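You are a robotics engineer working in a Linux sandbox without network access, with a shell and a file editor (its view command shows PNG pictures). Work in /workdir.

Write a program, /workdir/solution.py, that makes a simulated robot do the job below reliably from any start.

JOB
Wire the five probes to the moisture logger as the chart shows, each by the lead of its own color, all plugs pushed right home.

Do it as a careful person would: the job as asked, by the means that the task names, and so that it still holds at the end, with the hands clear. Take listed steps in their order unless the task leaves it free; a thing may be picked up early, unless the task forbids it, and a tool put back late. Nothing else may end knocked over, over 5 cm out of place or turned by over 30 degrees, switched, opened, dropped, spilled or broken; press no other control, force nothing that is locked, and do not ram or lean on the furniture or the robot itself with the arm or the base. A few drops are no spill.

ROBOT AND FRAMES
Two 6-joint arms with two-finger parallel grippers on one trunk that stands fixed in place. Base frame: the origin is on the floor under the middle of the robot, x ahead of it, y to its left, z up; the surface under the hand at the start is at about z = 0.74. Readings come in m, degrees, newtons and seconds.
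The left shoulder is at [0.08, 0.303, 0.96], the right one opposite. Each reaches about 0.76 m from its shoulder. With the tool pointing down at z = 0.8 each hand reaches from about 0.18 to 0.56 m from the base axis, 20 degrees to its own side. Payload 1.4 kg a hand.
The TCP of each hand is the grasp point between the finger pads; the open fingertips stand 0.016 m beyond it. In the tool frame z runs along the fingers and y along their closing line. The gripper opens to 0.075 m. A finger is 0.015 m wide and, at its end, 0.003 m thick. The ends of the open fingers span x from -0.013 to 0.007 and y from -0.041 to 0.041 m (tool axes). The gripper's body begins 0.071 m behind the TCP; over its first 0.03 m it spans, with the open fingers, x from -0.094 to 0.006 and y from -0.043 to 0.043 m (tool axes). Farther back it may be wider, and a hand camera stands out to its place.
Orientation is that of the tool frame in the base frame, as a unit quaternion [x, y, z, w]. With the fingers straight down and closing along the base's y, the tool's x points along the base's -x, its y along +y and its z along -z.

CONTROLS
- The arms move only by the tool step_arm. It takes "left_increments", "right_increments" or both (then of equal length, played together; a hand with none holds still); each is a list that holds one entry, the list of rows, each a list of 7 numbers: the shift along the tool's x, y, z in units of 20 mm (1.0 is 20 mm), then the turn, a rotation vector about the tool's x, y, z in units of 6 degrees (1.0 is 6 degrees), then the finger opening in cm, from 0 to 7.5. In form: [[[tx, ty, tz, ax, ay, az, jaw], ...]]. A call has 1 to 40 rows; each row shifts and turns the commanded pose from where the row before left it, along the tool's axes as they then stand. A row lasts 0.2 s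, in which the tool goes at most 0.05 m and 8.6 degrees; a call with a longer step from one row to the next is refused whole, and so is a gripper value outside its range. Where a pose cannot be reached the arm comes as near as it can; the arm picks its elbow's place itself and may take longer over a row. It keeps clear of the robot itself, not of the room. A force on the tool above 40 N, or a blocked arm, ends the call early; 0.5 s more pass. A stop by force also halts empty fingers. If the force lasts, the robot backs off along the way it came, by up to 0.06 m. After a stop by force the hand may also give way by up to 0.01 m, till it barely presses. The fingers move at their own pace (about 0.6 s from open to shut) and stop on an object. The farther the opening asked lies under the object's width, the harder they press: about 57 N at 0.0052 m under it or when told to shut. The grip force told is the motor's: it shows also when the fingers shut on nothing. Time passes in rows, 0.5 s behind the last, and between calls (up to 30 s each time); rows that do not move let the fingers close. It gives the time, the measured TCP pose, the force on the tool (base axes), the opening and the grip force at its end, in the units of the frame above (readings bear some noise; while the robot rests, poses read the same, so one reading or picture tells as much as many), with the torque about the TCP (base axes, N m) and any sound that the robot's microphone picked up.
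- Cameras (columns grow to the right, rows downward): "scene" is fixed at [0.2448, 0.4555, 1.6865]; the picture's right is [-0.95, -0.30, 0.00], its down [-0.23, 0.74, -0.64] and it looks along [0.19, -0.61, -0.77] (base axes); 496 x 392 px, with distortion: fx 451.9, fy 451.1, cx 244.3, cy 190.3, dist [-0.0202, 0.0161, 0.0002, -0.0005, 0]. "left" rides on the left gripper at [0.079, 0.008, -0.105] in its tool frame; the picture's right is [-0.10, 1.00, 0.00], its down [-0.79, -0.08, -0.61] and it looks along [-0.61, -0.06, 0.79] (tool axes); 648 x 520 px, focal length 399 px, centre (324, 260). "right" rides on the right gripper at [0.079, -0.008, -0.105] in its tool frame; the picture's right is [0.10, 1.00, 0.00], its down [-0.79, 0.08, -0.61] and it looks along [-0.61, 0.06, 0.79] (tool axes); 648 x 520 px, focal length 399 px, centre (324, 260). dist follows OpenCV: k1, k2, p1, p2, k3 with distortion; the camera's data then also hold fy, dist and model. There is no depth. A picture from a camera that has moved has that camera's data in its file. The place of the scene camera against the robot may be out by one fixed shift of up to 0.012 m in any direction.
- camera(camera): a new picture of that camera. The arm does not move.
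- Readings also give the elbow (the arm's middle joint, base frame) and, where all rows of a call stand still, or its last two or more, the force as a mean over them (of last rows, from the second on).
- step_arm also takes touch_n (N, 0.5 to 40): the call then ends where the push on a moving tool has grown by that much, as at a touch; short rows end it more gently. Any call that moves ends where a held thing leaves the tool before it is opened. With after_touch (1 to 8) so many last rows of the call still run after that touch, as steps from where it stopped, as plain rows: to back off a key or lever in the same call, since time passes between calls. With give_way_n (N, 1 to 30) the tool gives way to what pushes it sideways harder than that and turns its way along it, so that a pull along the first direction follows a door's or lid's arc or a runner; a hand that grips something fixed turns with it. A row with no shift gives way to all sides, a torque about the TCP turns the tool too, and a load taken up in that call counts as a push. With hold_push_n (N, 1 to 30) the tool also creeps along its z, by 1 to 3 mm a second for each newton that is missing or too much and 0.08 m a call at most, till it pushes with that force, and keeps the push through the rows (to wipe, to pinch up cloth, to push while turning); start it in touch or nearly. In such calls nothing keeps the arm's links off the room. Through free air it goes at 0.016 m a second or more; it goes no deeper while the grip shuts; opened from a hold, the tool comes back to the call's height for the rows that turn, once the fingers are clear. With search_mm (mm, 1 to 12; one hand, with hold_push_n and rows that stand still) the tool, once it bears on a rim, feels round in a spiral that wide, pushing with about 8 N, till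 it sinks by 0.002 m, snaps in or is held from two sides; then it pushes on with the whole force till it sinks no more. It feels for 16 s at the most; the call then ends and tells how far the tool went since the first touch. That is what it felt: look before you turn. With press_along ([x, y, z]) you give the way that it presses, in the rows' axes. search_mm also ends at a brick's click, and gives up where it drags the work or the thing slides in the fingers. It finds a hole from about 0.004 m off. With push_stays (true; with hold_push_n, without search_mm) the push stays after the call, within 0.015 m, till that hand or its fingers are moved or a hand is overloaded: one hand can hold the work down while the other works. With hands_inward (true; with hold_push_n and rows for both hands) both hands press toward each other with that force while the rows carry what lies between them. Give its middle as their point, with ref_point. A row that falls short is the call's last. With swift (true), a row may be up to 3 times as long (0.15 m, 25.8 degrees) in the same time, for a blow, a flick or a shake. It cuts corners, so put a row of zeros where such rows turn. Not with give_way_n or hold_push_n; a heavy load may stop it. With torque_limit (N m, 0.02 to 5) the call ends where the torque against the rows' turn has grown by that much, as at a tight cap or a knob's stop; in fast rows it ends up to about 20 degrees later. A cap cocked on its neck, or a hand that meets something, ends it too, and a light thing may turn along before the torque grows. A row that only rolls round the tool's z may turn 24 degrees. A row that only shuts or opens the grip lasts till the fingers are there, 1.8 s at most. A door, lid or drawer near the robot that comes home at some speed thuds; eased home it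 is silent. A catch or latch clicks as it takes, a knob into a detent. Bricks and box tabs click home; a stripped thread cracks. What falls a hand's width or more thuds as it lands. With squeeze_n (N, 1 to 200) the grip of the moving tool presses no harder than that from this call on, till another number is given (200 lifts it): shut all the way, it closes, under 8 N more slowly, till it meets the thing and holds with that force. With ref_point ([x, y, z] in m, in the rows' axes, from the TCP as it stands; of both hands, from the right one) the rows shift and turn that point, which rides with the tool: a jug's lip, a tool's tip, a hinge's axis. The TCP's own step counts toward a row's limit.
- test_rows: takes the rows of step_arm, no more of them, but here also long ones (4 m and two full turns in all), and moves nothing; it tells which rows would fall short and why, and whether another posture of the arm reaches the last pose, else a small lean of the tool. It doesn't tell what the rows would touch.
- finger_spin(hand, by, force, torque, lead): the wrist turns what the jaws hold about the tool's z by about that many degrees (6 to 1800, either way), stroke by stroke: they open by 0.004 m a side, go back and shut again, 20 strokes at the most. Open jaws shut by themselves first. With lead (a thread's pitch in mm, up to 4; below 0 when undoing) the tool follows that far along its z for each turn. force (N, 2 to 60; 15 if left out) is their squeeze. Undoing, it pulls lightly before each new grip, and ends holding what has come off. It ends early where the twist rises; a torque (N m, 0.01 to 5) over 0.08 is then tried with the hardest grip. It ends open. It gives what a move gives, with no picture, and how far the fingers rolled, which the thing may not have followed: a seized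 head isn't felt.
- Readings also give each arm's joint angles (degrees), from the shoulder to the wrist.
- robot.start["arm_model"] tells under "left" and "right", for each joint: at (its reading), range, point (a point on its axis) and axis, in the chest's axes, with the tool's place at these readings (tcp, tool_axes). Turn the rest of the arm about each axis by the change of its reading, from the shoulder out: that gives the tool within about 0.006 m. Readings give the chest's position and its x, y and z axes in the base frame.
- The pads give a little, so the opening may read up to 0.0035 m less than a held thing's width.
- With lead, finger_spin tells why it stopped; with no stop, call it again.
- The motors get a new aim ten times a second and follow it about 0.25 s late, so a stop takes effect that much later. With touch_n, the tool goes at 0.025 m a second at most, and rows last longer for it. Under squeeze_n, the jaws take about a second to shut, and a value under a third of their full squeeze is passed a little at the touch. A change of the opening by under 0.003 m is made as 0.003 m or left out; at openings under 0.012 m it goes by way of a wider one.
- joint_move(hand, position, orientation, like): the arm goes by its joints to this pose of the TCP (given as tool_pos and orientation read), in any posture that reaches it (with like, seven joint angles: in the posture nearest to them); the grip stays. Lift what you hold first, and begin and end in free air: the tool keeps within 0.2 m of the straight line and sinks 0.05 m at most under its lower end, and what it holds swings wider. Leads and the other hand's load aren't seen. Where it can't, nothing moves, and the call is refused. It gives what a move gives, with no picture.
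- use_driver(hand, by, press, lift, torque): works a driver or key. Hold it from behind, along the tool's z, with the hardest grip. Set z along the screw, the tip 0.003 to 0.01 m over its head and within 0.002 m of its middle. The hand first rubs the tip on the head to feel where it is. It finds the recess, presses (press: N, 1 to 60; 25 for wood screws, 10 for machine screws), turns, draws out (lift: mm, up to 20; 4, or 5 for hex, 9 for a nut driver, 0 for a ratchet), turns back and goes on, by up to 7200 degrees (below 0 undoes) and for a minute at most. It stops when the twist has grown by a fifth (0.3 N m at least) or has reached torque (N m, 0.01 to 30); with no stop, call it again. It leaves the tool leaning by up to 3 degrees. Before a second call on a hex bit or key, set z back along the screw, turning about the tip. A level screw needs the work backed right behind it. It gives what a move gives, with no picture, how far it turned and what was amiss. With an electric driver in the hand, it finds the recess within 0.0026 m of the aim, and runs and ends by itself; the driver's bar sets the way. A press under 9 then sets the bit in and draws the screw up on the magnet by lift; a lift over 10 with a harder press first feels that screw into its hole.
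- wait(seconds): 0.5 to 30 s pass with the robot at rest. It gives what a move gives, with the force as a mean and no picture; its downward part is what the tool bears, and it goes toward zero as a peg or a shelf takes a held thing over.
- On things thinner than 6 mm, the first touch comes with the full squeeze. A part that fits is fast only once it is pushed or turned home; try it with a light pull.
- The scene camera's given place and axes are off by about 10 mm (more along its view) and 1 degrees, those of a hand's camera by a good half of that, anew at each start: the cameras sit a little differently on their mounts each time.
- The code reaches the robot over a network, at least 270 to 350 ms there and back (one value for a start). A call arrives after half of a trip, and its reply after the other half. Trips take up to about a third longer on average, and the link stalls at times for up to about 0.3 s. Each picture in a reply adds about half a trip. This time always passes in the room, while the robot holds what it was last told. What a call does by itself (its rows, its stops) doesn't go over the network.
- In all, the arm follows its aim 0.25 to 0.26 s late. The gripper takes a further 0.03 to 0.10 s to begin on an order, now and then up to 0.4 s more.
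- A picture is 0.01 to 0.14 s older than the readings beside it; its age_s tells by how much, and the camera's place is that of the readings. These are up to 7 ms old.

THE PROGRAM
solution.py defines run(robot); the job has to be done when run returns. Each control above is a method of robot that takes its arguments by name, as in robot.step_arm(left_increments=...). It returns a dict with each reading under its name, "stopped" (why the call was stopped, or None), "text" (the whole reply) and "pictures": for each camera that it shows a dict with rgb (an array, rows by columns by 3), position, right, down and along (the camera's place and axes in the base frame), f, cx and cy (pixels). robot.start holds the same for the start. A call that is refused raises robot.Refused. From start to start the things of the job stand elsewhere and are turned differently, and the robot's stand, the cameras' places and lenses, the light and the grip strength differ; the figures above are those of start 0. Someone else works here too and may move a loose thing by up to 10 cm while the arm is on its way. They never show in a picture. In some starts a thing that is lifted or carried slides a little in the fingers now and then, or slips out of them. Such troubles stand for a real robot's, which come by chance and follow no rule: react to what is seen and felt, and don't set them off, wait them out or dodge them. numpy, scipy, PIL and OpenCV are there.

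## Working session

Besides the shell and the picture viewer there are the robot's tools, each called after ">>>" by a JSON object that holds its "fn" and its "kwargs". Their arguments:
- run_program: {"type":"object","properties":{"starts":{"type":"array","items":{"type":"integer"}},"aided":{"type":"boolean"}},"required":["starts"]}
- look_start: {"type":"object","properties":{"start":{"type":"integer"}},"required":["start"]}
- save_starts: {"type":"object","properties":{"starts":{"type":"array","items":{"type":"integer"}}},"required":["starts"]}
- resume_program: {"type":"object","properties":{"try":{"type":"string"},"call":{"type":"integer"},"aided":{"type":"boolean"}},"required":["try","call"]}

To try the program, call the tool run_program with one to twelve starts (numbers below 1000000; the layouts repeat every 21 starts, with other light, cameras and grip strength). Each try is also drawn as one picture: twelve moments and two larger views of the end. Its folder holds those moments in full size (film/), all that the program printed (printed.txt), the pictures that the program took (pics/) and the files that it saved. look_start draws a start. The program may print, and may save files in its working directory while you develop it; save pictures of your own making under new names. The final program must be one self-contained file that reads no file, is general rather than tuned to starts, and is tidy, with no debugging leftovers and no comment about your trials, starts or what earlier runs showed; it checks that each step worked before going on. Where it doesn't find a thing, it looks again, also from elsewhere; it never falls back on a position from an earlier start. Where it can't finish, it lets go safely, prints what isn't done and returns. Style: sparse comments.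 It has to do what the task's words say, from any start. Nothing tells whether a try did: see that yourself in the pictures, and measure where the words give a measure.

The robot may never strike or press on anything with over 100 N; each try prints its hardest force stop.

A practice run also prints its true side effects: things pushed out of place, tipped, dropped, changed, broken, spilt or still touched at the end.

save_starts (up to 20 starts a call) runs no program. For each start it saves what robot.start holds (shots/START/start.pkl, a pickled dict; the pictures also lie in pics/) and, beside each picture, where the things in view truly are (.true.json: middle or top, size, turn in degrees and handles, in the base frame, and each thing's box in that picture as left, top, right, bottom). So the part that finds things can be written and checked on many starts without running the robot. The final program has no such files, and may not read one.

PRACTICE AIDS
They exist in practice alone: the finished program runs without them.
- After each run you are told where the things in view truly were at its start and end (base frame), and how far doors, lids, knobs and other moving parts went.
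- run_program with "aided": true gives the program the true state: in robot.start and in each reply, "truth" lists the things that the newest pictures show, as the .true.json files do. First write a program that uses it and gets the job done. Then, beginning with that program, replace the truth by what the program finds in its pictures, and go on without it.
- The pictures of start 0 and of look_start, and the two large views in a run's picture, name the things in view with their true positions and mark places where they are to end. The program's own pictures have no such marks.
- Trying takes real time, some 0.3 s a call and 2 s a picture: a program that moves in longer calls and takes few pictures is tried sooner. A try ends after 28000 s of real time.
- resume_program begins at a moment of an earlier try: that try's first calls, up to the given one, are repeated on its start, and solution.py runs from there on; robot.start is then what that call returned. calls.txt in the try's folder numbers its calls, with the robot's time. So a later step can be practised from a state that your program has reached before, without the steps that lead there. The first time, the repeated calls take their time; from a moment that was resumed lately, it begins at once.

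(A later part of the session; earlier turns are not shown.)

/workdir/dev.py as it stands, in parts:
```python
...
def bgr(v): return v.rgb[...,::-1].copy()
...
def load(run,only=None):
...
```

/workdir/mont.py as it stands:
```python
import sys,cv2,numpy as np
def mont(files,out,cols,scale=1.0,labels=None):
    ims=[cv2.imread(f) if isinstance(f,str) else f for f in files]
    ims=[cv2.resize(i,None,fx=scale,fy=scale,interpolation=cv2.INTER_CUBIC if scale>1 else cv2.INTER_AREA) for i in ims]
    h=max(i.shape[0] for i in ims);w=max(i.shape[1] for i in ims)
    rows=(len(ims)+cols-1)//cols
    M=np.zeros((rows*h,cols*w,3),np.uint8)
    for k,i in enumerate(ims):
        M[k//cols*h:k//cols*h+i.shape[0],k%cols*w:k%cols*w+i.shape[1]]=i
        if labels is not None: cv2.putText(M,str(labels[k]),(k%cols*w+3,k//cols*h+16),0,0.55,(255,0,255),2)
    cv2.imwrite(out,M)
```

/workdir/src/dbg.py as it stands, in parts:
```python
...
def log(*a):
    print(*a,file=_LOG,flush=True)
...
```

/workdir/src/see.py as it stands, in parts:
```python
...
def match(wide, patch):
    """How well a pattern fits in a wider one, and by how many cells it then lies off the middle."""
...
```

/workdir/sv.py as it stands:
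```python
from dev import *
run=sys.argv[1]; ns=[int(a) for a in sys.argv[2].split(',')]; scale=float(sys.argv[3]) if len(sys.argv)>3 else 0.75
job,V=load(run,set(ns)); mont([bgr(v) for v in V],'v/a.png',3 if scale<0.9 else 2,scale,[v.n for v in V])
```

```bash
cd /workdir && cat > dg.py <<'E'
import sys,re,glob
def nums(s): return [float(x) for x in re.findall(r'-?\d+\.?\d*(?:e-?\d+)?',s)]
for run in sys.argv[1:]:
  for d in sorted(glob.glob(f'runs/{run}*')) if not run[-1].isdigit() or '_' not in run else [f'runs/{run}']:
    print('==',d); line=''; off=0; pushes=[]
    for l in open(d+'/log.txt'):
        l=l.rstrip(); t=l.strip()
        if l.startswith('#'):
            if 'stopped' in l: line+=f' STOP@{l.split()[0][1:]}'
            elif 'reach' in l: line+=f' REACH@{l.split()[0][1:]}'
            continue
        if t.startswith('CHECKPOINT'):
            if line: print(line)
            line=t.split()[1]; off=0
        elif t.startswith('located'):
            a=t.split('TRUE')[0]; P=re.findall(r'\[([^\]]*)\]\[([^\]]*)\]',a)
            import math
            line+=' '+t.split()[1][0]+' '+''.join('(%d,%d>%d)'%(*nums(p)[:2],math.degrees(math.atan2(*nums(q)[::-1]))) for p,q in P)+'v'+re.search(r'(\d+) views',t).group(1)
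        elif t.startswith('plan'): line+=' '+t.split()[2]+':'+t.split()[3]
        elif t.startswith('grasp'): w=t.split(); line+=' G'+w[1][0].upper()+('c' if w[2]=='0.002' else '')+'%s'%str([int(x) for x in nums(t.split('cost')[1])[1:4]]).replace(' ','')
        elif t.startswith('off '): line+='%s'%str([int(round(x)) for x in nums(t)]).replace(' ','')
        elif t.startswith('holds False'): line+=' MISS'
        elif t.startswith('put down'): n=nums(t); line+=' put'+(str([int(x) for x in n[1:3]]).replace(' ','') if len(n)>2 else ' NONE')
        elif t.startswith('wall'): line+=' W'
        elif t.startswith('held'): line+=' %d'%nums(t)[1]+('?' if 0<float(re.search(r'score (\S+)',t).group(1))<6.5 else '')
        elif t.startswith('not held'): line+=' notheld'
        elif t.startswith('hole'): line+=' H'+('-' if 'None' in t else ''); line+=('t'+re.search(r'tilt (\d+)',t).group(1) if 'tilt' in t else '')
        elif t.startswith('offset'): line+='.'
        elif t.startswith('push '): line+='p'
        elif t.split()[0] in('SEATED','FAILED'): line+=' '+t.split()[0]
        elif t.startswith('SOCKET'): line+=' sock'
        elif t.startswith('LOGGER'): line+=' logger'
        elif t.startswith('!'): line+=' '+t
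    print(line)
E
python3 dg.py 019_
```

```text
== runs/019_start0
52 y (316,39>93)(363,42>94)v3 port:5.7 GR[-25,0,15][-3,0,-1] 76 W 51 36 33 29 19 22 Ht2.................... FAILED put[382,-69]
177 y (367,42>146)(384,-63>-98)v2 port:2.7 GR[0,0,8][-2,2,0] 82 W 55 51 43 22 17 Ht1...p SEATED
229 y (347,24>115)v1 probe:2.6 GR[0,0,8][-2,1,-1] 82 W 50 30 21 21 Ht1....pppp SEATED
289 b (339,-448>99)(387,-439>96)v2 port:3.0 GR[0,0,15][-1,-2,0] 75 W 50 32 28 21 21 Ht3...p SEATED
342 b (395,-413>-131)v1 probe:inf GR[160,-8,12]
348 b (396,-414>-130)v1 probe:inf GR[160,-8,12]
354 b (395,-413>-130)v1 probe:19.4 GR[-25,-12,-15]
360 b (397,-413>-131)v1 probe:inf GR[160,-8,12]
366 b (395,-413>-129)v1 probe:inf GR[160,-8,12]
372 b (395,-412>-130)v1 probe:inf GR[160,-8,12]
378 b (395,-413>-129)v1 probe:inf GR[160,-8,12]
384 b (395,-413>-130)v1 probe:19.4 GR[-25,-12,-15]
390 b (397,-414>-131)v1 probe:inf GR[160,-8,12]
396 g (608,-165>116)(653,-143>117)v1 port:10.7 GR[0,-12,0][0,2,-1] 90 W 49 38 28 20 20 Ht1...................pppppppp SEATED
527 g (650,-114>33)v2 probe:inf GR[160,16,-24][-3,-2,0] MISS
543 g (656,-118>32)v2 probe:inf GR[140,16,-24][0,-5,-1] MISS
559 g (658,-118>34)v2 probe:inf GR[140,16,-24][-1,-5,-1] MISS
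575 g (659,-116>35)v2 probe:inf GR[140,24,-24][10,13,-12] MISS
591 g (662,-108>43)v2 probe:inf GR[160,24,-24][12,12,-12] MISS
607 g (680,-108>41)v2 probe:inf GR[140,24,-24] REACH@612[1,-4,-3] MISS
624 g (693,-100>41)v2 probe:inf GR[160,31,-24][-4,-3,-2] MISS
640 g (693,-103>44)v2 probe:inf GR[160,31,-24][-14,-14,-11] MISS
655 g (694,-103>32)v2 probe:inf GR[140,31,-24][-3,-5,-2] MISS
671 r (663,-462>85)(711,-463>85)v2 port:inf GR[160,31,12][3,-5,-3] MISS
686 r (718,-464>84)(663,-462>85)v2 port:inf GR[160,31,12][4,-4,-3] MISS
702 r (725,-464>85)(664,-462>85)v2 port:inf GR[160,31,12][2,-5,-3] MISS
718 r (664,-460>86)(728,-462>79)v1 port:inf GR[180,24,0][1,-1,-2] put[392,-492]
735 r (386,-493>88)(630,-495>41)v2 port:1.5 GR[0,0,15][0,-1,0] 75 W 52 35 27 27 24 23 Ht2...pppppp SEATED
793 r (565,-604>6)v1 probe:inf GR[160,16,-12][0,0,-3] put[343,-465]
811 r (392,-441>169)v1 probe:inf GR[40,-8,0][4,1,-4] MISS
825 r (396,-424>171)v2 probe:13.0 GR[-25,0,-15]
833 r (395,-424>169)v1 probe:12.9 GR[-25,0,-15]
839 r (395,-424>169)v1 probe:12.9 GR[-25,0,-15]
845 w (498,146>107)(543,161>107)v2 port:inf GL[0,0,-12][1,0,1] put[349,-72]
866 w (538,183>93)(350,-63>-140)v2 port:59.6 GL[0,0,0][0,-1,1] put[348,-2]
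891 w (345,2>-114)(355,-22>-117)v1 port:12.8 GR[-25,0,8][-1,0,-2] 82 W 13? 44? W notheld 20 Ht2............................ FAILED put[397,-68]
1045 w (429,-132>-87)(404,-102>-85)v2 port:3.5 GR[-12,0,8][0,0,0] 82 W notheld 20 Ht8..ppppppppp SEATED
1094 w (444,-170>124)v1 probe:inf
1095 w (446,-171>121)v1 probe:inf
1097 w (446,-171>121)v1 probe:inf
1099 w (446,-171>121)v1 probe:inf
1101 w (446,-171>120)v1 probe:inf
1103 w (446,-171>-60)v1 probe:inf GRc[-160,-15,24]
== runs/019_start15
53 y (306,717>78)(350,707>77)v3 port:inf GL[180,8,0][-3,1,-1] put[376,493]
77 y (372,503>-52)(354,708>56)v2 port:9.8 GL[0,0,15][-2,2,1] 75 W 43 37 21 18 Ht1...p SEATED
127 y (383,547>101)v2 probe:2.8 GL[0,-6,8][-2,-1,1] 82 W 48 36 23 24 Ht1....ppp SEATED
188 b (309,74>59)(351,50>60)v1 port:10.7 GL[0,0,15][-3,0,0] 75 W 46 33 24 28 Ht1.....pp SEATED
240 b (285,124>-154)v1 probe:6.7 GL[0,0,0][2,2,2] 90 W 48 34 43 40 37 W 41 36 37 26 23 H-t4 H-t4 Ht4.....ppppp SEATED
319 g (580,382>96)(627,387>96)v1 port:5.8 GL[-12,-6,8][6,-15,-2] STOP@332 80 W 53 37 32 20 17 Ht1...pppppp SEATED
377 g (645,419>25)v2 probe:inf GL[180,8,-24] STOP@388[1,1,-1] put[359,522]
398 g (336,549>9)v1 probe:4.6 GL[25,0,15][-4,1,0] 76 W 46 36 34 30 26 31 Ht1..p SEATED
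445 r (583,82>96)(634,91>90)v2 port:10.3 GL[0,-6,-15] STOP@460[18,-22,-34] MISS STOP@466
466 r (637,88>89)(590,82>94)v2 port:11.6 GL[0,-12,-15][-4,6,0] 105 W STOP@489 notheld notheld FAILED put[378,99]
498 r (632,107>77)(556,96>98)v3 port:9.7 GL[25,-12,22] STOP@516[-10,-29,-22] MISS STOP@522
522 STOP@524 sock sock r (563,92>97)(653,96>79)v3 port:10.2 GL[-12,0,-15] STOP@537[10,-16,-21] MISS STOP@543
543 sock r (562,92>100)(644,99>77)v2 port:8.4 GL[-12,0,-15] STOP@559[16,-4,-8] STOP@564 104 W notheld -10? FAILED put[378,99]
580 sock r (629,122>51)(378,85>106)v5 port:1.3 GL[0,0,15][-1,-1,0] 75 W 51 47 35 28 22 22 Ht1....pppppp SEATED
651 r (596,-36>13)v1 probe:inf GR[180,-8,-24][0,0,1] put[378,99]
671 r (411,88>58)v1 probe:1.3 GL[0,0,15][-2,0,0] 75 W 53 38 19 35 Ht1...pp SEATED
721 w (613,661>108)(568,646>107)v2 port:inf GL[0,-31,12][1,4,0] STOP@734 MISS
738 w (617,665>107)(568,648>108)v1 port:inf GL[0,-31,0][0,3,0] MISS
752 w (568,649>108)(618,667>109)v2 port:inf GL[0,-31,0][1,2,-1] put[371,526] STOP@768
771 REACH@772 w v13 port:inf
799 w v10 port:inf
829 w v10 port:inf
857 w v10 port:inf
885 w v10 port:inf
913 w v10 port:inf
941 w v10 port:inf
== runs/019_start16
49 y (308,58>79)(356,52>82)v1 port:5.2 GR[-25,0,15][-1,1,0] 76 W 59 42 25 20 Ht2.......pp SEATED
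118 y (345,-8>150)v1 probe:1.4 GR[0,0,8][1,0,1] 82 W 51 49 48 STOP@145 notheld notheld FAILED put[383,-22]
154 y (439,-71>127)v3 probe:15.5 GR[180,0,12][-3,2,2] put[386,-25]
178 y (424,53>39)v1 probe:inf GR[-140,-8,-24][2,0,0] put[386,-25]
196 y (378,-15>-31)v1 probe:1.2 GR[0,0,15][-1,0,1] 75 W 50 51 43 29 28 26 27 Ht2.....ppp SEATED
258 b (342,-465>115)(383,-444>115)v1 port:11.1 GR[12,0,8][1,-2,3] 82 W 48 39 25 24 Ht2..p SEATED
296 b (463,-424>-53)v1 probe:inf
297 b (461,-424>-58)v1 probe:inf
299 b (463,-424>-57)v1 probe:inf
301 b (463,-423>-55)v1 probe:inf
303 b (462,-424>-56)v1 probe:inf
305 b (461,-424>-57)v1 probe:inf GRc[180,-8,0][3,-8,-13]
324 sock b (371,8>-79)v1 probe:1.7 GR[0,0,8][-3,-2,-2] 82 W 39? 34? W 33? 39? W notheld 11 Ht2..pppppppp
== runs/019_start3
49 y (429,217>94)(476,221>94)v1 port:28.2 GL[180,0,0][-1,0,3] put[360,-20]
71 y (418,235>64)(364,-19>-48)v2 port:16.1 GR[0,0,15][0,0,1] 75 W 48 30 23 20 Ht1.....p SEATED
125 y (432,92>101)v1 probe:inf GR[180,16,0][0,0,0] put[378,-22]
147 y (377,-14>-47)v1 probe:1.2 GR[0,0,15][-2,0,1] 75 W 49 47 36 28 28 27 26 Ht1........p SEATED
214 b (347,-443>56)(386,-470>58)v1 port:10.6 GR[0,0,15][-2,-3,2] 75 W 42 32 21 19 Ht1...p SEATED
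263 b (333,-346>-178)v1 probe:14.1 GR[-40,8,-12][1,-4,2] put[389,10]
280 b (374,0>-140)v1 probe:6.0 GR[0,0,0][-1,0,1] 90 W 54 54 51 41 26 26 Ht0...p SEATED
333 g (632,-194>115)(590,-216>116)v2 port:7.6 GR[0,-6,0][-2,2,-3] 90 W 39 20? W STOP@359 notheld notheld FAILED put[405,-414]
368 g (630,-160>110)v11 port:inf GR[0,-16,0][0,1,1] put[390,-19]
414 g (383,-21>-109)(557,-147>-110)v1 port:7.1 GR[0,0,0][0,0,2] 90 W 34? 49 43 33 12 9 Ht2..pp SEATED
462 g (579,-129>-120)v1 probe:11.8 GR[12,0,-15][3,2,-1] 104 W 59 48 46 34 36 Ht1...... STOP@521p SEATED
525 r (652,-419>73)(697,-437>71)v1 port:14.8 GR[0,-31,0][1,0,0] MISS
538 r (698,-434>71)(653,-415>72)v2 port:14.5 GR[12,-12,22][-1,2,0] 71 W 21 30 Ht4.....pppppp SEATED
590 r (676,-422>-6)v2 probe:inf GR[140,24,-24][-1,0,-1] MISS
606 r (681,-424>-5)v1 probe:inf GR[140,24,-24][0,0,-2] MISS
620 r (686,-427>-7)v2 probe:inf GR[140,24,-24][0,0,-2] MISS
636 r (690,-428>-5)v2 probe:inf GR[140,24,-24][-1,-1,-1] MISS
652 r (695,-434>-9)v2 probe:inf GR[140,31,-24][-2,-1,-2] MISS
668 r (700,-438>-10)v2 probe:inf GR[140,31,-24][-2,-1,-2] MISS
684 r (702,-440>-12)v2 probe:inf GR[140,31,-24][-2,-2,-2] MISS
699 r (702,-445>-14)v2 probe:inf GR[140,31,-24][-2,-2,-2] MISS
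715 w (621,105>122)(660,131>123)v2 port:inf GL[0,-16,-24][-1,3,-1] MISS
733 w (663,131>121)(623,104>123)v2 port:inf GL[-160,16,12][0,-3,1] MISS
749 w (622,105>122)(669,134>118)v2 port:inf GL[-160,16,24][0,-4,-1] MISS
765 w (622,104>122)(673,135>115)v3 port:inf GL[0,-24,-24][-1,2,0] MISS
786 w (623,104>123)(672,135>116)v2 port:inf GL[0,-24,-24][-2,1,0] MISS
802 w (623,104>123)(672,135>116)v2 port:inf GL[0,-24,-24][-1,1,1] MISS
817 w (673,136>115)(624,104>123)v2 port:inf GL[0,-24,-24][-1,3,0] MISS
833 w (624,108>123)(673,139>118)v2 port:inf GL[0,-24,-24][-2,2,1] MISS
849 w (672,133>117)(623,103>123)v2 port:inf GL[0,-24,-24][-1,2,1] MISS
865 w (624,108>123)(673,138>118)v2 port:inf GL[0,-24,-24][-2,2,1] MISS
```

```bash
cd /workdir && cat > lg.py <<'E'
import sys,re
run,a,b=sys.argv[1],int(sys.argv[2]),int(sys.argv[3]); on=False
for l in open(f'runs/{run}/log.txt'):
    m=re.match(r'#(\d+)',l)
    if m: on=a<=int(m.group(1))<=b
    if on and not l.startswith('  lid') and not l.startswith('    option') and not (' pic ' in l and len(sys.argv)<5):
        l=re.sub(r' t \d+\.\d','',l); l=re.sub(r'\[ +','[',re.sub(r' +',' ',l)).replace('. ',' ').replace('.]',']')
        print(l.rstrip()[:150])
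E
python3 lg.py 019_start15 325 334; python3 lg.py 019_start15 452 461;  python3 lg.py 019_start15 484 490; grep 'vs told' runs/019_start15/log.txt | awk 'NR%40==0' | cut -c1-100
```

```text
 seen 325 (array([9.8, -1.9, 0 ]), array([-12.3, 99.2]))
#326 left p [588.4 380.8 775.4] lag [-0.2 0.2 -0.7 0 -0.7 -0.3] F [-4.6 -0.6 0.1] open 34.0 0.0
#327 left p [588.5 380.4 772.4] lag [-0.1 -0.6 0.3 -0 -0.1 -0.1] F [4.1 0 -1.5] open 34.0 0.0
#328 left p [580.9 380.3 758.7] lag [-0.1 2.3 -5.7 2.1 -0.1 0.5] F [-25.8 0.6 -0.4] open 34.0 0.0
 off [6.3 -15.4 -2.2]
#329 left p [574 379.7 747.8] lag [-0.1 -1.5 0.3 -1 -0 0.1] F [13.2 -0.2 -1.9] open 34.0 0.1
#330 left p [580.4 380.4 758 ] lag [-0.1 0.1 -0.6 0.2 -0.2 0.1] F [1.4 0 1 ] open 12.5 6.1
#331 left p [580.4 380.4 758 ] lag [-0.1 0.1 -0.6 0.2 -0.2 0.1] F [1.6 -0.2 -0.5] open 12.5 6.0
#332 left p [570.6 377.5 763.1] lag [0.3 2.8 -9.1 3.6 -1.1 0.4] F [-4.8 0.5 0.3] open 12.5 6.1 ['stopped in row 4 (left hand): the force on the tool p
 holds True 0.0125
 held 334 green alpha 80.9 [-0.5 0 ] filled 1.98 score 0 TRUE 80
wall [362 417.3 768.3] [5.2 -99.9]
#452 right p [212.5 -557.3 1051.1] lag [-0.8 -0.8 0.7 -0.8 -0.4 -0.5] F [3.2 -4.5 5.1] open 75.0 0.1
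grasp left 0.0065 [583.1 82.5 746.5] cost 5.0 [-0 -6 -15] 0.031
#454 left p [575.5 97.9 814.4] lag [0.1 0.8 -1 -0.1 -0.6 -0.5] F [-10.6 5.1 0.4] open 31.4 0.1
 seen 455 (array([12.8, -4.4, 0 ]), array([-17.2, 98.5]))
#456 left p [577.2 96.9 816.5] lag [0.1 0.6 -0 -0.4 -0.6 -0.6] F [-11.6 4.7 -1.1] open 31.4 0.2
 seen 457 (array([0.2, -0.4, 0 ]), array([-18.9, 98.2]))
#458 left p [577.3 96.8 816.6] lag [0.1 0.4 0.2 -0.5 -0.6 -0.5] F [-9.9 4.2 -0.5] open 31.4 0.0
#459 left p [581.8 95.9 826.3] lag [0.1 -0.1 2.2 -1.1 -0.1 -0.1] F [-12.3 4.1 -0.4] open 31.4 0.0
#460 left p [567.4 99.5 787.6] lag [0.4 3.5 -9.3 1.8 1 1.4] F [-0.9 0.4 -1.9] open 31.3 0.0 ['stopped in row 5 (left hand): the force on the tool pass
 off [18 -21.9 -33.7]
#484 left p [591.8 81.4 762.4] lag [-0 0 0 -0.2 -0.4 -0.1] F [-6.1 2.6 0.7] open 12.1 5.0
#485 left p [568 95.5 810.3] lag [-0.5 -1.6 0.6 0.7 -0.5 -0.7] F [7.2 -4 -1 ] open 12.1 3.9
 holds True 0.0121
 held 486 red alpha 105.0 [11.7 0 ] filled 1.96 score 0 TRUE 104
wall [523.7 112.4 773 ] [-70.7 70.7]
#487 left p [549.6 83.1 843 ] lag [-0.5 1.1 0.3 -0.8 -0.9 0.2] F [0.2 -0.9 2.7] open 12.1 4.1
#488 left p [540.8 87.9 788.9] lag [-0.6 0.9 0.7 -2.7 -1 -0.8] F [0.4 -0.4 2.2] open 12.1 4.2
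#489 left p [526 112.2 815 ] lag [0.4 1.6 -1.5 1.1 0.7 -0.4] F [-0.4 0.3 0.1] open 0.0 0.1 ['stopped in row 12 (left hand): the held thing left the to
 stage 0.6
#123 pic left p [365.6 293.  818. ] vs told [0.3 0.4 0.3]
#275 pic left p [377.1 171.5 805.3] vs told [-1.3  0.8  0.9]
#431 pic left p [474.7 606.4 875.5] vs told [-0.3 -0.3 -0.1]
#607 pic left p [380.5 167.5 811.6] vs told [-0.9  0.6  0.6]
#782 pic left p [351.3 296.2 910.2] vs told [-0.7 -0.2  0.3]
#890 pic left p [352.6  59.  911.8] vs told [-1.6 -0.2  0.4]
```

```bash
cd /workdir && ls runs | grep 012 | wc -l; cat > t20.py <<'E'
import pickle,numpy as np,glob
for s in range(21):
    try: rec=pickle.load(open(f'runs/012_start{s}/rec.pkl','rb'))
    except Exception as e: print(s,'-'); continue
    T={}
    for e in rec:
        for t in e['truth'] or []:
            if 'plug' in t['name'] or 'logger' in t['name']: T[(t['name'].split()[0],round(t['centre'][0],2),round(t['centre'][1],2))]=t
    out=''
    for c in ('green','red','white'):
        P=np.array([t['centre'][:2] for k,t in T.items() if k[0]==c]).reshape(-1,2)
        r=sorted(min(np.hypot(p[0]-0.08,p[1]-y) for y in(0.303,-0.303)) for p in P)
        out+=f' {c[0]} '+' '.join('%.0f'%(x*100) for x in r[:1]+r[-1:])
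    print(s,out,'logger',[t['centre'][:2] for k,t in T.items() if k[0]=='moisture'][:1])
E
python3 t20.py; python3 sv.py 019_start0 344,347,536,538,1094,1102 0.75; python3 lg.py 019_start0 343 348
```

```text
8
0 -
1 -
2 -
3 -
4 -
5 -
6 -
7 -
8 -
9 -
10 -
11 -
12 -
13 -
14 -
15 -
16 -
17 -
18 -
19 -
20 -
#343 right p [360 -437 911.8] lag [-0.4 1.1 -1.4 0.8 -0.7 -0.7] F [-6.6 4.1 -2.4] open 75.1 0.1
located blue [395.8 -413.5 746.5][-66.4 -74.8] 1 views TRUE [382 -176 797]1 [401 -411 758]49
plan blue probe inf
 by plug right [395.8 -413.5 746.5] to [356.1 -72 746.5] 3.1 6.4 1.2 0.0
grasp right 0.0065 [395.8 -413.5 746.5] cost 3.1 [160 -8 12] 0.035741682775225554
#345 right p [379.1 -423.1 813.7] lag [-0.2 1.1 0.1 -0.3 -0.7 0.6] F [-0.3 0.4 2.8] open 35.9 0.0
 seen 346
#347 right p [379 -423.1 813.2] lag [-0.1 1 0.1 -0.1 -0.7 0.7] F [-0.7 1.3 1.9] open 24.0 0.2
#348 right p [380.9 -423.7 863.8] lag [-0.2 -0.9 -1.3 1.3 -0.6 0.6] F [-0.1 0.2 -3 ] open 24.0 0.1
CHECKPOINT 348
```

```bash
cd /workdir && python3 lg.py 019_start16 128 147 | grep -v '^#1[23]' ; python3 lg.py 019_start3 346 361 | grep -v '^#34'; grep -h '  held\|not held' runs/019_start*/log.txt | grep -v 'score 0 ' | awk '{print}' | sed 's/  */ /g' | awk '{s=""; for(i=1;i<=NF;i++) if($i=="score") s=$(i+1); if (s=="" || s+0<7.6) print}' | cut -c1-110
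```

```text
 seen 129 (array([0.5, -0.8, 0 ]), array([-86.2, 50.7]))
 off [1 -0.5 1.1]
 holds True 0.0125
 held 136 yellow alpha 82.0 [1.8 0 ] filled 2.0 score 0 TRUE 82
wall [377.3 -100.2 768.3] [-8 -99.7]
 stage 0.6
 held 140 yellow alpha 51.5 [1.8 -0.1] filled 2.0 score 9.9 TRUE -24/64
#141 right p [380.6 -87.9 811.5] lag [-0.7 0.6 -0.4 3.1 4.9 -0.7] F [-5.9 -0.3 -0.2] open 12.8 5.6
 stage 0.8
 held 142 yellow alpha 49.5 [1.8 0 ] filled 2.0 score 10.2 TRUE -19/57
#143 right p [380.7 -91.5 813.5] lag [-0.6 0.6 -0.2 3.2 5.6 -0.7] F [-3.6 0.3 -0.6] open 12.5 4.8
 stage 1.0
 held 144 yellow alpha 48.5 [1.5 -0.1] filled 2.0 score 9.3 TRUE -14/48
#145 right p [377.8 -117.5 813.3] lag [-0.3 1.1 -0.7 0.7 0.9 -0.4] F [-0.4 -0.3 0.6] open 0.0 0.1 ['stopped in row 6 (right hand): the held thing left
 stage 1.2
 not held 1.0 TRUE 10
 holds True 0.0118
 held 348 green alpha 90.0 [6.3 0 ] filled 1.92 score 0 TRUE 90
wall [542.2 -216.4 773 ] [-96.6 25.9]
#350 right p [570 -228.3 795.7] lag [0.3 1.4 0.3 -2.5 0.5 0.7] F [0.9 -0.4 2.2] open 11.8 8.9
#351 right p [544.8 -218.2 816.6] lag [-0.2 1.7 -1.4 1.2 -1.3 0.1] F [-9 -2.2 0.7] open 11.4 6.9
 stage 0.6
 held 352 green alpha 39.0 [6.9 -1 ] filled 1.83 score 6.6 TRUE 0/40
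#353 right p [540.5 -216.1 819.5] lag [-0.3 2.1 -2.1 2.1 -1.4 0.3] F [-9.7 -1.6 -0.1] open 11.4 7.2
 stage 0.8
 held 354 green alpha 20.0 [5.4 0 ] filled 1.83 score 4.4 TRUE 8/28
#355 right p [559.2 -220.7 823.5] lag [-0.3 2.4 -2.8 1.9 -0.7 -0.7] F [-10.8 -1.5 -0.4] open 11.4 6.3
#356 right p [575.3 -225.3 872.1] lag [-0.5 2.5 -3.2 1.3 -1 -0.9] F [-13.7 -1.6 -2.2] open 11.4 6.1
wall [542.2 -216.4 773 ] [-96.6 25.9]
#357 right p [578.3 -227.1 839.1] lag [0.1 -1.1 -0.1 -0.9 0.7 -0.9] F [10.5 1.8 -0.8] open 11.4 6.3
#358 right p [571 -226.9 794.3] lag [0.1 1.5 0.5 -2.6 0.5 -0.5] F [0.5 0.1 1.2] open 11.4 6.3
#359 right p [547.7 -217.9 797.9] lag [-1.1 3.9 -11.1 15.9 -4.8 0.7] F [1.8 0.3 -0.6] open 0.0 25.2 ['stopped in row 4 (right hand): the held thing le
 stage 0.6
 not held 0.9908720850944519 TRUE 107/129
 held 911 white alpha 13.0 [5.7 0.5] filled 1.62 score 3.3 TRUE -5/41
 held 913 white alpha 44.0 [0.9 0.5] filled 1.62 score 4.0 TRUE 2/30
 not held 1.0 TRUE 18
 not held 1.0 TRUE 13/23
 held 257 blue alpha 48.0 [-0.8 -0.7] filled 2.0 score 6.9 TRUE -8/52
 held 259 blue alpha 34.5 [ 2.1 -0.6] filled 2.0 score 7.2 TRUE -6/46
 held 345 green alpha 20.5 [-1.5 0. ] filled 1.87 score 6.8 TRUE 10/20
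 held 419 green alpha 36.0 [ 8.7 -0.1] filled 2.0 score 7.5 TRUE -6/40
 held 423 green alpha 30.0 [8.1 0.3] filled 1.98 score 7.5 TRUE 4/30
 held 425 green alpha 26.0 [7.8 0.2] filled 1.93 score 7.5 TRUE 4/28
 not held 0.5084092867374421 TRUE 114/118
 not held 0.9602886736392975 TRUE 114/118
 not held 1.1197123634815216 TRUE 102/128
 held 574 red alpha -10.0 [ 2.1 -1. ] filled 1.84 score 3.9 TRUE 102/128
 held 695 red alpha 19.0 [2.4 0.2] filled 1.79 score 7.3 TRUE -5/35
 not held 1.0 TRUE 10
 not held 1.1299999964237213 TRUE 101
 held 342 blue alpha 39.0 [8.7 0.4] filled 1.7 score 6.2 TRUE -1/39
 held 344 blue alpha 34.5 [8.7 0.5] filled 1.77 score 6.2 TRUE 6/30
 held 350 blue alpha 33.0 [9. 0.2] filled 1.56 score 5.2 TRUE 16/22
 held 352 blue alpha 39.0 [10.2 0.4] filled 1.61 score 5.5 TRUE 14/22
 not held 1.070537109375 TRUE 8/30
 held 297 blue alpha 54.5 [2.5 0. ] filled 1.93 score 6.6 TRUE -28/74
 held 352 green alpha 39.0 [ 6.9 -1. ] filled 1.83 score 6.6 TRUE 0/40
 held 354 green alpha 20.0 [5.4 0. ] filled 1.83 score 4.4 TRUE 8/28
 not held 0.9908720850944519 TRUE 107/129
 not held 1.0 TRUE 107/129
 held 433 green alpha 34.0 [-0.9 0.2] filled 2.0 score 6.0 TRUE -8/52
 held 435 green alpha 49.0 [1.8 0.2] filled 1.98 score 6.5 TRUE -6/44
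 held 557 red alpha 21.0 [ 5.7 -0.9] filled 2.0 score 6.8 TRUE -10/34
```

```bash
cd /workdir && cat > sv.py <<'E'
from dev import *
# sv.py run:n,n run:n ... [crop|scale]
ims=[];labels=[];crop='crop' in sys.argv
for a in sys.argv[1:]:
    if ':' not in a: continue
    run,ns=a.split(':'); job,V=load(run,{int(x) for x in ns.split(',')})
    for v in V:
        ims.append(cv2.resize(bgr(v)[110:330,214:434],None,fx=1.5,fy=1.5,interpolation=cv2.INTER_CUBIC) if crop else bgr(v)); labels.append(f'{run[9:]}:{v.n}')
mont(ims,'v/a.png',5 if crop else 3,1 if crop else 0.75,labels)
E
python3 sv.py 019_start16:136,140,142,144,342,350 019_start3:352,354,433 019_start0:905,911,913,1064,1068,346 crop; python3 lg.py 019_start16 137 139
```

```text
#137 right p [379.4 -57.8 841.3] lag [-0.3 0.7 0.9 -1.2 -0.8 -0.5] F [-0.3 1 2 ] open 12.5 4.9
#138 right p [371.9 -67.4 790.4] lag [-0.3 1 0.4 -2.5 -0.8 -0.6] F [0.7 0.9 1.9] open 12.5 4.7
#139 right p [381 -84.8 809.5] lag [-0.1 -1.4 -0.5 2.8 4.2 -0.4] F [-0.1 1.8 -4.6] open 12.5 4.7
 stage 0.6
```

View /workdir/v/a.png

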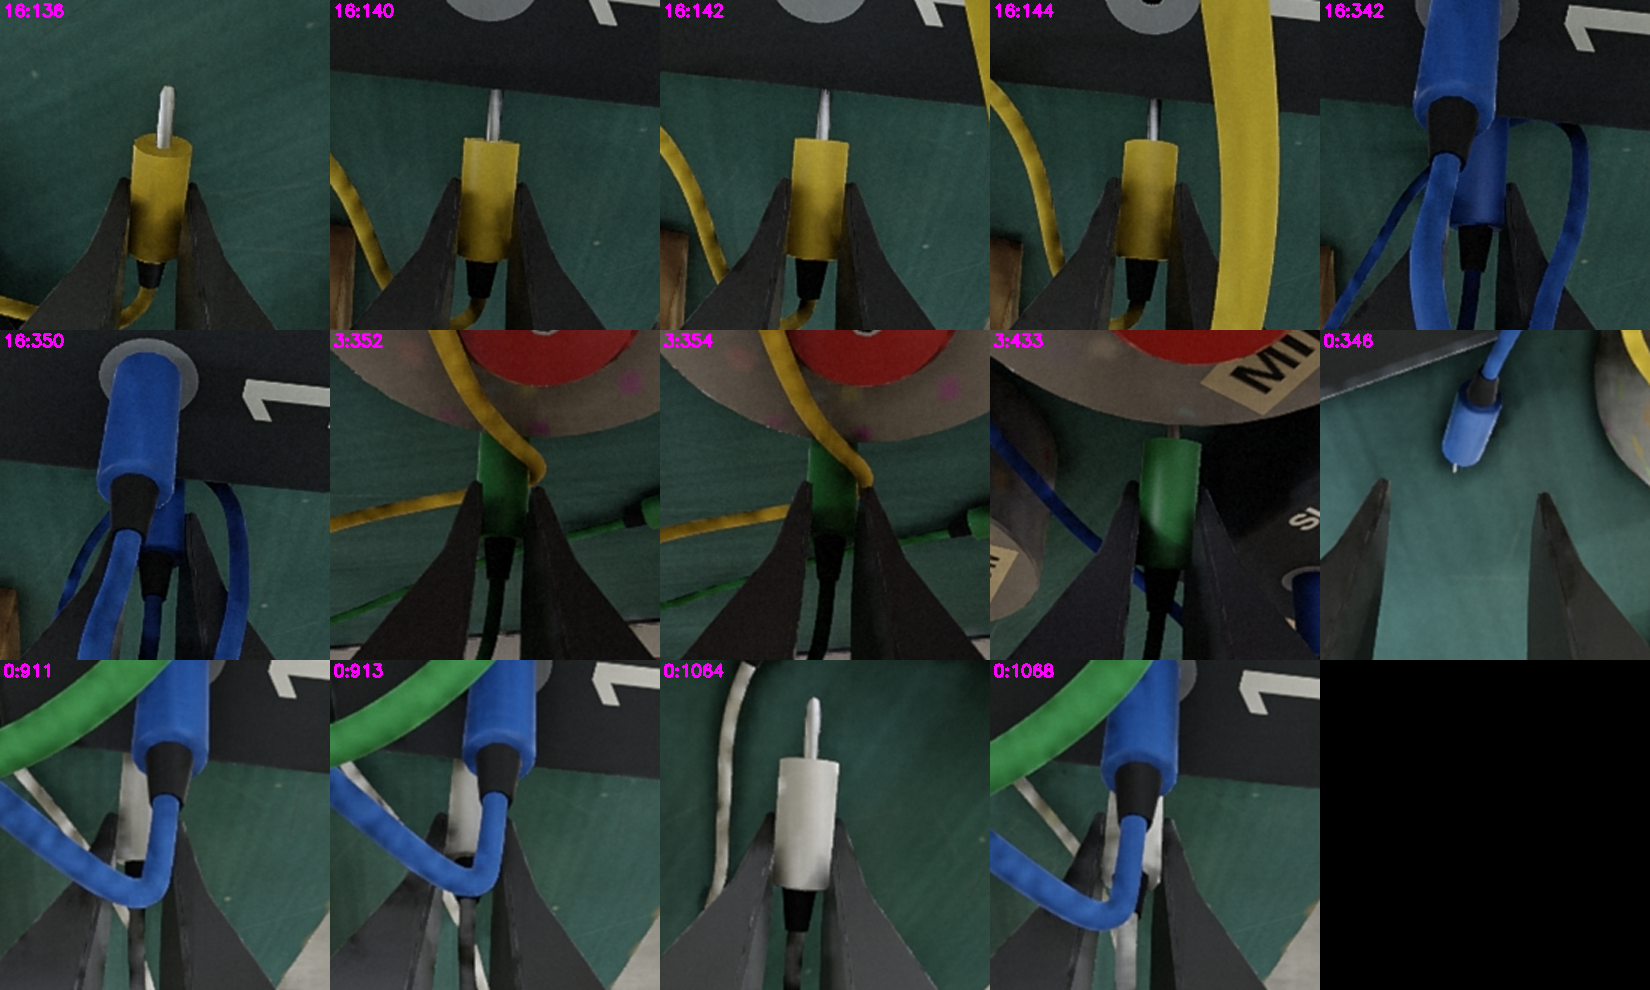

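```bash
cd /workdir && python3 lg.py 019_start0 84 122 1| grep -v 'pic' | cut -c1-125 | sed 's/ open.*//; s/score.*tip/tip/'; python3 lg.py 019_start0 930 1040 | grep 'offset\|hole\|held' | cut -c1-125 | sed 's/shift.*tip/tip/' | head -14;  python3 lg.py 019_start16 360 385 | sed 's/ open.*//' | cut -c1-130
```

```text
#84 right p [371 -126.3 813.4] lag [0.4 0.9 -0.9 -0.1 0.6 1 ] F [-6.4 -3.8 0.1]
#85 right p [372.6 -105.8 862.9] lag [0.6 -1.2 -0.9 0.5 0.7 0.7] F [-0.4 -1.8 -3.4]
#86 right p [372.4 -105.8 863.1] lag [0.5 -1.2 -1 0.5 0.6 0.5] F [0.9 -1.4 -2.7]
 held 87 yellow alpha 22.0 [7 0.5] filled 2.0 score 9.9 TRUE 10/20
#88 right p [370.8 -271.8 848.7] lag [-0.2 0.8 0.5 -0.8 -0.6 -0.3] F [0.4 1.2 2.8]
 hole 89 [1.2 1.4 0 ] seat 1.3 true [0.384, -0.263, 0.827] tilt 2 yaw 66.0
#90 right p [375.2 -269.2 834.2] lag [0.3 0.8 0.6 -1 -0.5 0.5] F [1.2 -0.7 2.6]
#91 right p [379.3 -270.5 834.8] lag [0.1 0.1 -0.3 -0.5 0.6 -0.1] F [-0.4 0.1 -0.2]
#92 right p [378.4 -270.4 834.8] lag [0 -0.1 -0 0.6 -0.7 -0 ] F [1 -1 0.3]
#93 right p [377.9 -270.3 834.9] lag [-0.1 0 -0.2 0.6 -0.9 -0.1] F [0.4 -0.2 -0.9]
#94 right p [375.8 -270.2 831.8] lag [0.1 2.1 -0.3 -0 0.2 -0 ] F [-5.2 1.4 5.6]
 offset 95 [4.8 -3.4] tip [3.5 0.8 2.9] true [0.389, -0.262, 0.811] tilt 2 yaw 65.0
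#96 right p [376.6 -269.4 835.1] lag [0.2 -1.1 -0.4 -0.6 0.3 0.3] F [2 -0.1 -3 ]
#97 right p [371.1 -271 834.2] lag [-0 -0.1 -0.2 -0.3 0.7 0 ] F [0.3 -0.5 -1.7]
#98 right p [371 -271.9 834.1] lag [-0 0.1 -0.3 -1.1 0.6 -0.2] F [0.7 0.4 -0.3]
#99 right p [375.5 -271.6 834.4] lag [0 -0.1 -0.1 -1.1 0.2 0 ] F [-0.3 -0.5 0.1]
#100 right p [374.9 -271.8 834.2] lag [0.1 0 -0.3 0.7 0.8 -0.1] F [0.8 0.5 0 ]
#101 right p [373.3 -271.5 832.3] lag [-0.1 1.6 -0.1 -0.3 -0.1 -0 ] F [-4.7 -0.3 3.8]
 offset 102 [1.7 -1.2] tip [0.4 -1 3.2] true [0.386, -0.264, 0.811] tilt 1 yaw 65.0
#103 right p [371.1 -273.4 831.1] lag [-0.1 2.3 1.4 3.5 2.3 1.1] F [-0.4 0.4 7.3]
#104 right p [371.4 -273.4 830.5] lag [-0 3.6 2.7 2.4 2.3 -0.3] F [-1 0.4 14.2]
 offset 105 [1.5 -1.1] tip [-1.9 -3.1 1.3] true [0.386, -0.264, 0.811] tilt 1 yaw 65.0
#106 right p [373.1 -271.4 832.3] lag [0.1 1.1 0.4 0.2 0.9 0.2] F [-0.9 -0.6 4.7]
 offset 107 [1.7 -1.2] tip [0.3 -1 3.2] true [0.386, -0.264, 0.811] tilt 1 yaw 65.0
#108 right p [373.9 -270.5 835.6] lag [0.2 -1 -0.5 -0.5 0.4 0.2] F [2.3 -0.7 -1.3]
#109 right p [373.6 -271.4 834.9] lag [0.1 -0.1 -0.2 -0.8 0.8 -0.1] F [1.4 0.4 -0.2]
#110 right p [373.5 -271.9 834.7] lag [0 -0.1 -0.1 -1.3 0.9 0.1] F [-1.9 -0.1 0.5]
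#111 right p [375.9 -271.4 835.1] lag [0 0.1 -0.3 -1.1 0.2 -0.1] F [-1 -0.3 0.1]
#112 right p [375.5 -271.6 835.1] lag [-0 0 -0.2 0.6 0.7 0 ] F [0.7 0 -0.6]
#113 right p [372.9 -271.5 832.4] lag [0 1.5 -0.1 -0.4 0.2 0.1] F [-3.6 1.5 4.9]
 offset 114 [2.6 -0.4] tip [0 -0.6 3.1] true [0.386, -0.263, 0.811] tilt 2 yaw 64.0
#115 right p [371.6 -271.4 830.7] lag [-0 3.9 2.1 2.4 2.3 -0.1] F [-1.6 -0.8 15.3]
 offset 116 [2.5 -0.3] tip [-1.7 -1 1.6] true [0.386, -0.263, 0.811] tilt 2 yaw 64.0
#117 right p [372.9 -270.1 832.2] lag [0.2 1.1 0.3 0.2 1 0.2] F [-1.9 -0.9 4 ]
 offset 118 [2.6 -0.3] tip [-0.3 0.4 3.2] true [0.386, -0.263, 0.811] tilt 2 yaw 64.0
#119 right p [373.1 -269.3 834.5] lag [0.1 -1.3 -0.4 -0.6 0.3 0.2] F [3.1 -0.5 -4.1]
#120 right p [374.2 -270.8 834.9] lag [0 0.1 -0.3 -0.7 0.6 -0.1] F [-1.6 -0.9 0.3]
#121 right p [375.4 -271.7 835.2] lag [0.1 0.1 -0.2 -0.7 0.7 -0 ] F [0.8 -0.5 0.3]
#122 right p [374.4 -272.1 832.5] lag [-0 1.6 -0.2 0 -0.1 -0.1] F [-4.7 -0.1 4 ]
 offset 930 [3.9 -4.3] score 0.4 tip [4.2 0.8 2.3] true [0.39, -0.307, 0.811] tilt 2 yaw 87.0
 offset 936 [0.6 -3.2] score 0.38 tip [2.5 -1.5 2.4] true [0.388, -0.31, 0.811] tilt 1 yaw 87.0
 offset 939 [0.7 -3.2] score 0.38 tip [2.4 -1.4 2.4] true [0.388, -0.31, 0.811] tilt 1 yaw 87.0
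 offset 946 [1.1 -2.7] score 0.42 tip [1.9 -0.8 2.5] true [0.388, -0.309, 0.811] tilt 2 yaw 87.0
 offset 953 [2.7 -3.3] score 0.39 tip [3 0.3 2.7] true [0.389, -0.308, 0.811] tilt 2 yaw 87.0
 offset 960 [1.6 -1.4] score 0.39 tip [0.9 0 2.6] true [0.387, -0.309, 0.811] tilt 2 yaw 87.0
 offset 963 [1.5 -1.3] score 0.37 tip [-0.7 -2.2 1 ] true [0.387, -0.309, 0.811] tilt 2 yaw 87.0
 offset 965 [1.6 -1.4] score 0.37 tip [0.8 -0.3 2.6] true [0.387, -0.309, 0.811] tilt 2 yaw 87.0
 offset 972 [1.3 -2.9] score 0.4 tip [2.5 -0.5 2.6] true [0.388, -0.309, 0.811] tilt 2 yaw 87.0
 offset 979 [1.7 -3.1] score 0.38 tip [2.7 -0.8 2.4] true [0.388, -0.309, 0.811] tilt 2 yaw 87.0
 offset 985 [1.2 -2.2] score 0.38 tip [1.4 -0.8 2.3] true [0.388, -0.309, 0.811] tilt 2 yaw 87.0
 offset 987 [1.1 -2.2] score 0.36 tip [0.3 -1.9 1.1] true [0.388, -0.309, 0.811] tilt 2 yaw 87.0
 offset 989 [1.2 -2.2] score 0.37 tip [1.9 -0.2 2.5] true [0.388, -0.309, 0.811] tilt 2 yaw 87.0
 offset 996 [2.4 -2.4] score 0.38 tip [2 0.5 2.5] true [0.388, -0.308, 0.811] tilt 2 yaw 87.0
#360 right p [386.2 -56.8 850.5] lag [0.4 -1.7 -0.4 0.9 0.6 0.5] F [1 0.4 -4.5]
#361 right p [386.2 -57 850.7] lag [0.3 -1.7 -0.3 0.8 0.5 0.4] F [0.5 -1.1 -3.2]
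 held 362 blue alpha 11.0 [7.5 0.2] filled 1.87 score 10.0 TRUE 9/31
#363 right p [504.5 -95.1 868.4] lag [-0.2 -2.3 1.1 -1 1 0.6] F [12 6.3 0.7]
 hole 364 [3 -1.7 0 ] seat 0.2 true [0.511, -0.094, 0.851] tilt 2 yaw 18.0
#365 right p [513.1 -95.6 863.1] lag [-0.1 0.7 -0.2 0.2 -0.4 -0.4] F [-12.9 -5.1 -1.8]
#366 right p [511.8 -95.2 864 ] lag [-0 0.1 -0.1 0.4 -0.3 0 ] F [-8.9 -3.1 -1.6]
#367 right p [513.2 -95.4 864 ] lag [0 0.1 -0.4 -0.3 0.6 -0.1] F [0.8 1 0.4]
#368 right p [513.4 -94.5 864.6] lag [-0 -0.2 0.4 0.5 -0.5 -0.1] F [-3.4 -0.9 -0.6]
#369 right p [513.3 -95.4 869.3] lag [0 0.2 0.4 -0 0.6 0 ] F [-11.6 -5.7 -3.4]
#370 right p [510.2 -95 856 ] lag [-0.2 1.4 -0.1 -0.1 -0 -0.1] F [-1 -1.6 1.6]
 offset 371 [0.5 0.7] score 0.3 shift [-2 1.1] tip [-2.4 1.6 0.7] true [0.517, -0.095, 0.841] tilt 1 yaw 17.0
#372 right p [506.1 -99.3 850.8] lag [-0.7 1.5 2.5 1.3 2.1 -0.7] F [4 2.8 6.2]
#373 right p [505.4 -96.5 848.9] lag [-0.2 5.1 2.6 0.4 -0.8 0.1] F [-1.3 -1.7 13.4]
 offset 374 [-8.2 -0.3] score 0.33 shift [-4.2 1.2] tip [-7.6 -0.5 -6.3] true [0.514, -0.098, 0.836] tilt 0 yaw 17.0
#375 right p [505 -96.2 848.1] lag [0 6.2 4.2 0.1 -1.2 0.4] F [4.7 2.9 20.2]
 push 16 0 0 False
#376 right p [504.6 -95.9 847.4] lag [-0.1 7.7 3.8 0.5 -1.3 0.3] F [0.8 0.1 21.2]
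 push 19 0 0 False
#377 right p [503.3 -96.3 845.3] lag [-0 8.4 4.7 0.2 -1.4 0.4] F [-0.3 0.6 24.3]
 push 22 0 0 False
#378 right p [503.4 -96 844.8] lag [0 9.1 6.1 -1.2 -1.4 0.4] F [3.2 0.8 28.5]
 push 25 0 0 False
#379 right p [506.8 -93.7 846.2] lag [0.2 8.2 5.7 -0.8 -1.3 0.7] F [-3.9 -2.1 23.4]
 push 24 3 0 False
#380 right p [502.8 -97.9 846.1] lag [-0.2 7 5.4 -3.4 -1.6 0.6] F [0.4 0.2 24.4]
 push 24 -3 0 False
#381 right p [504.6 -97.7 845.7] lag [0.1 8.4 5.3 1.1 -0.5 -1.1] F [-4.8 -1.9 24.1]
 push 24 0 3 False
#382 right p [502.6 -95 844.8] lag [-0 9 5.5 -1.8 1.1 0.7] F [2.4 2.4 29.4]
 push 24 0 -3 False
```

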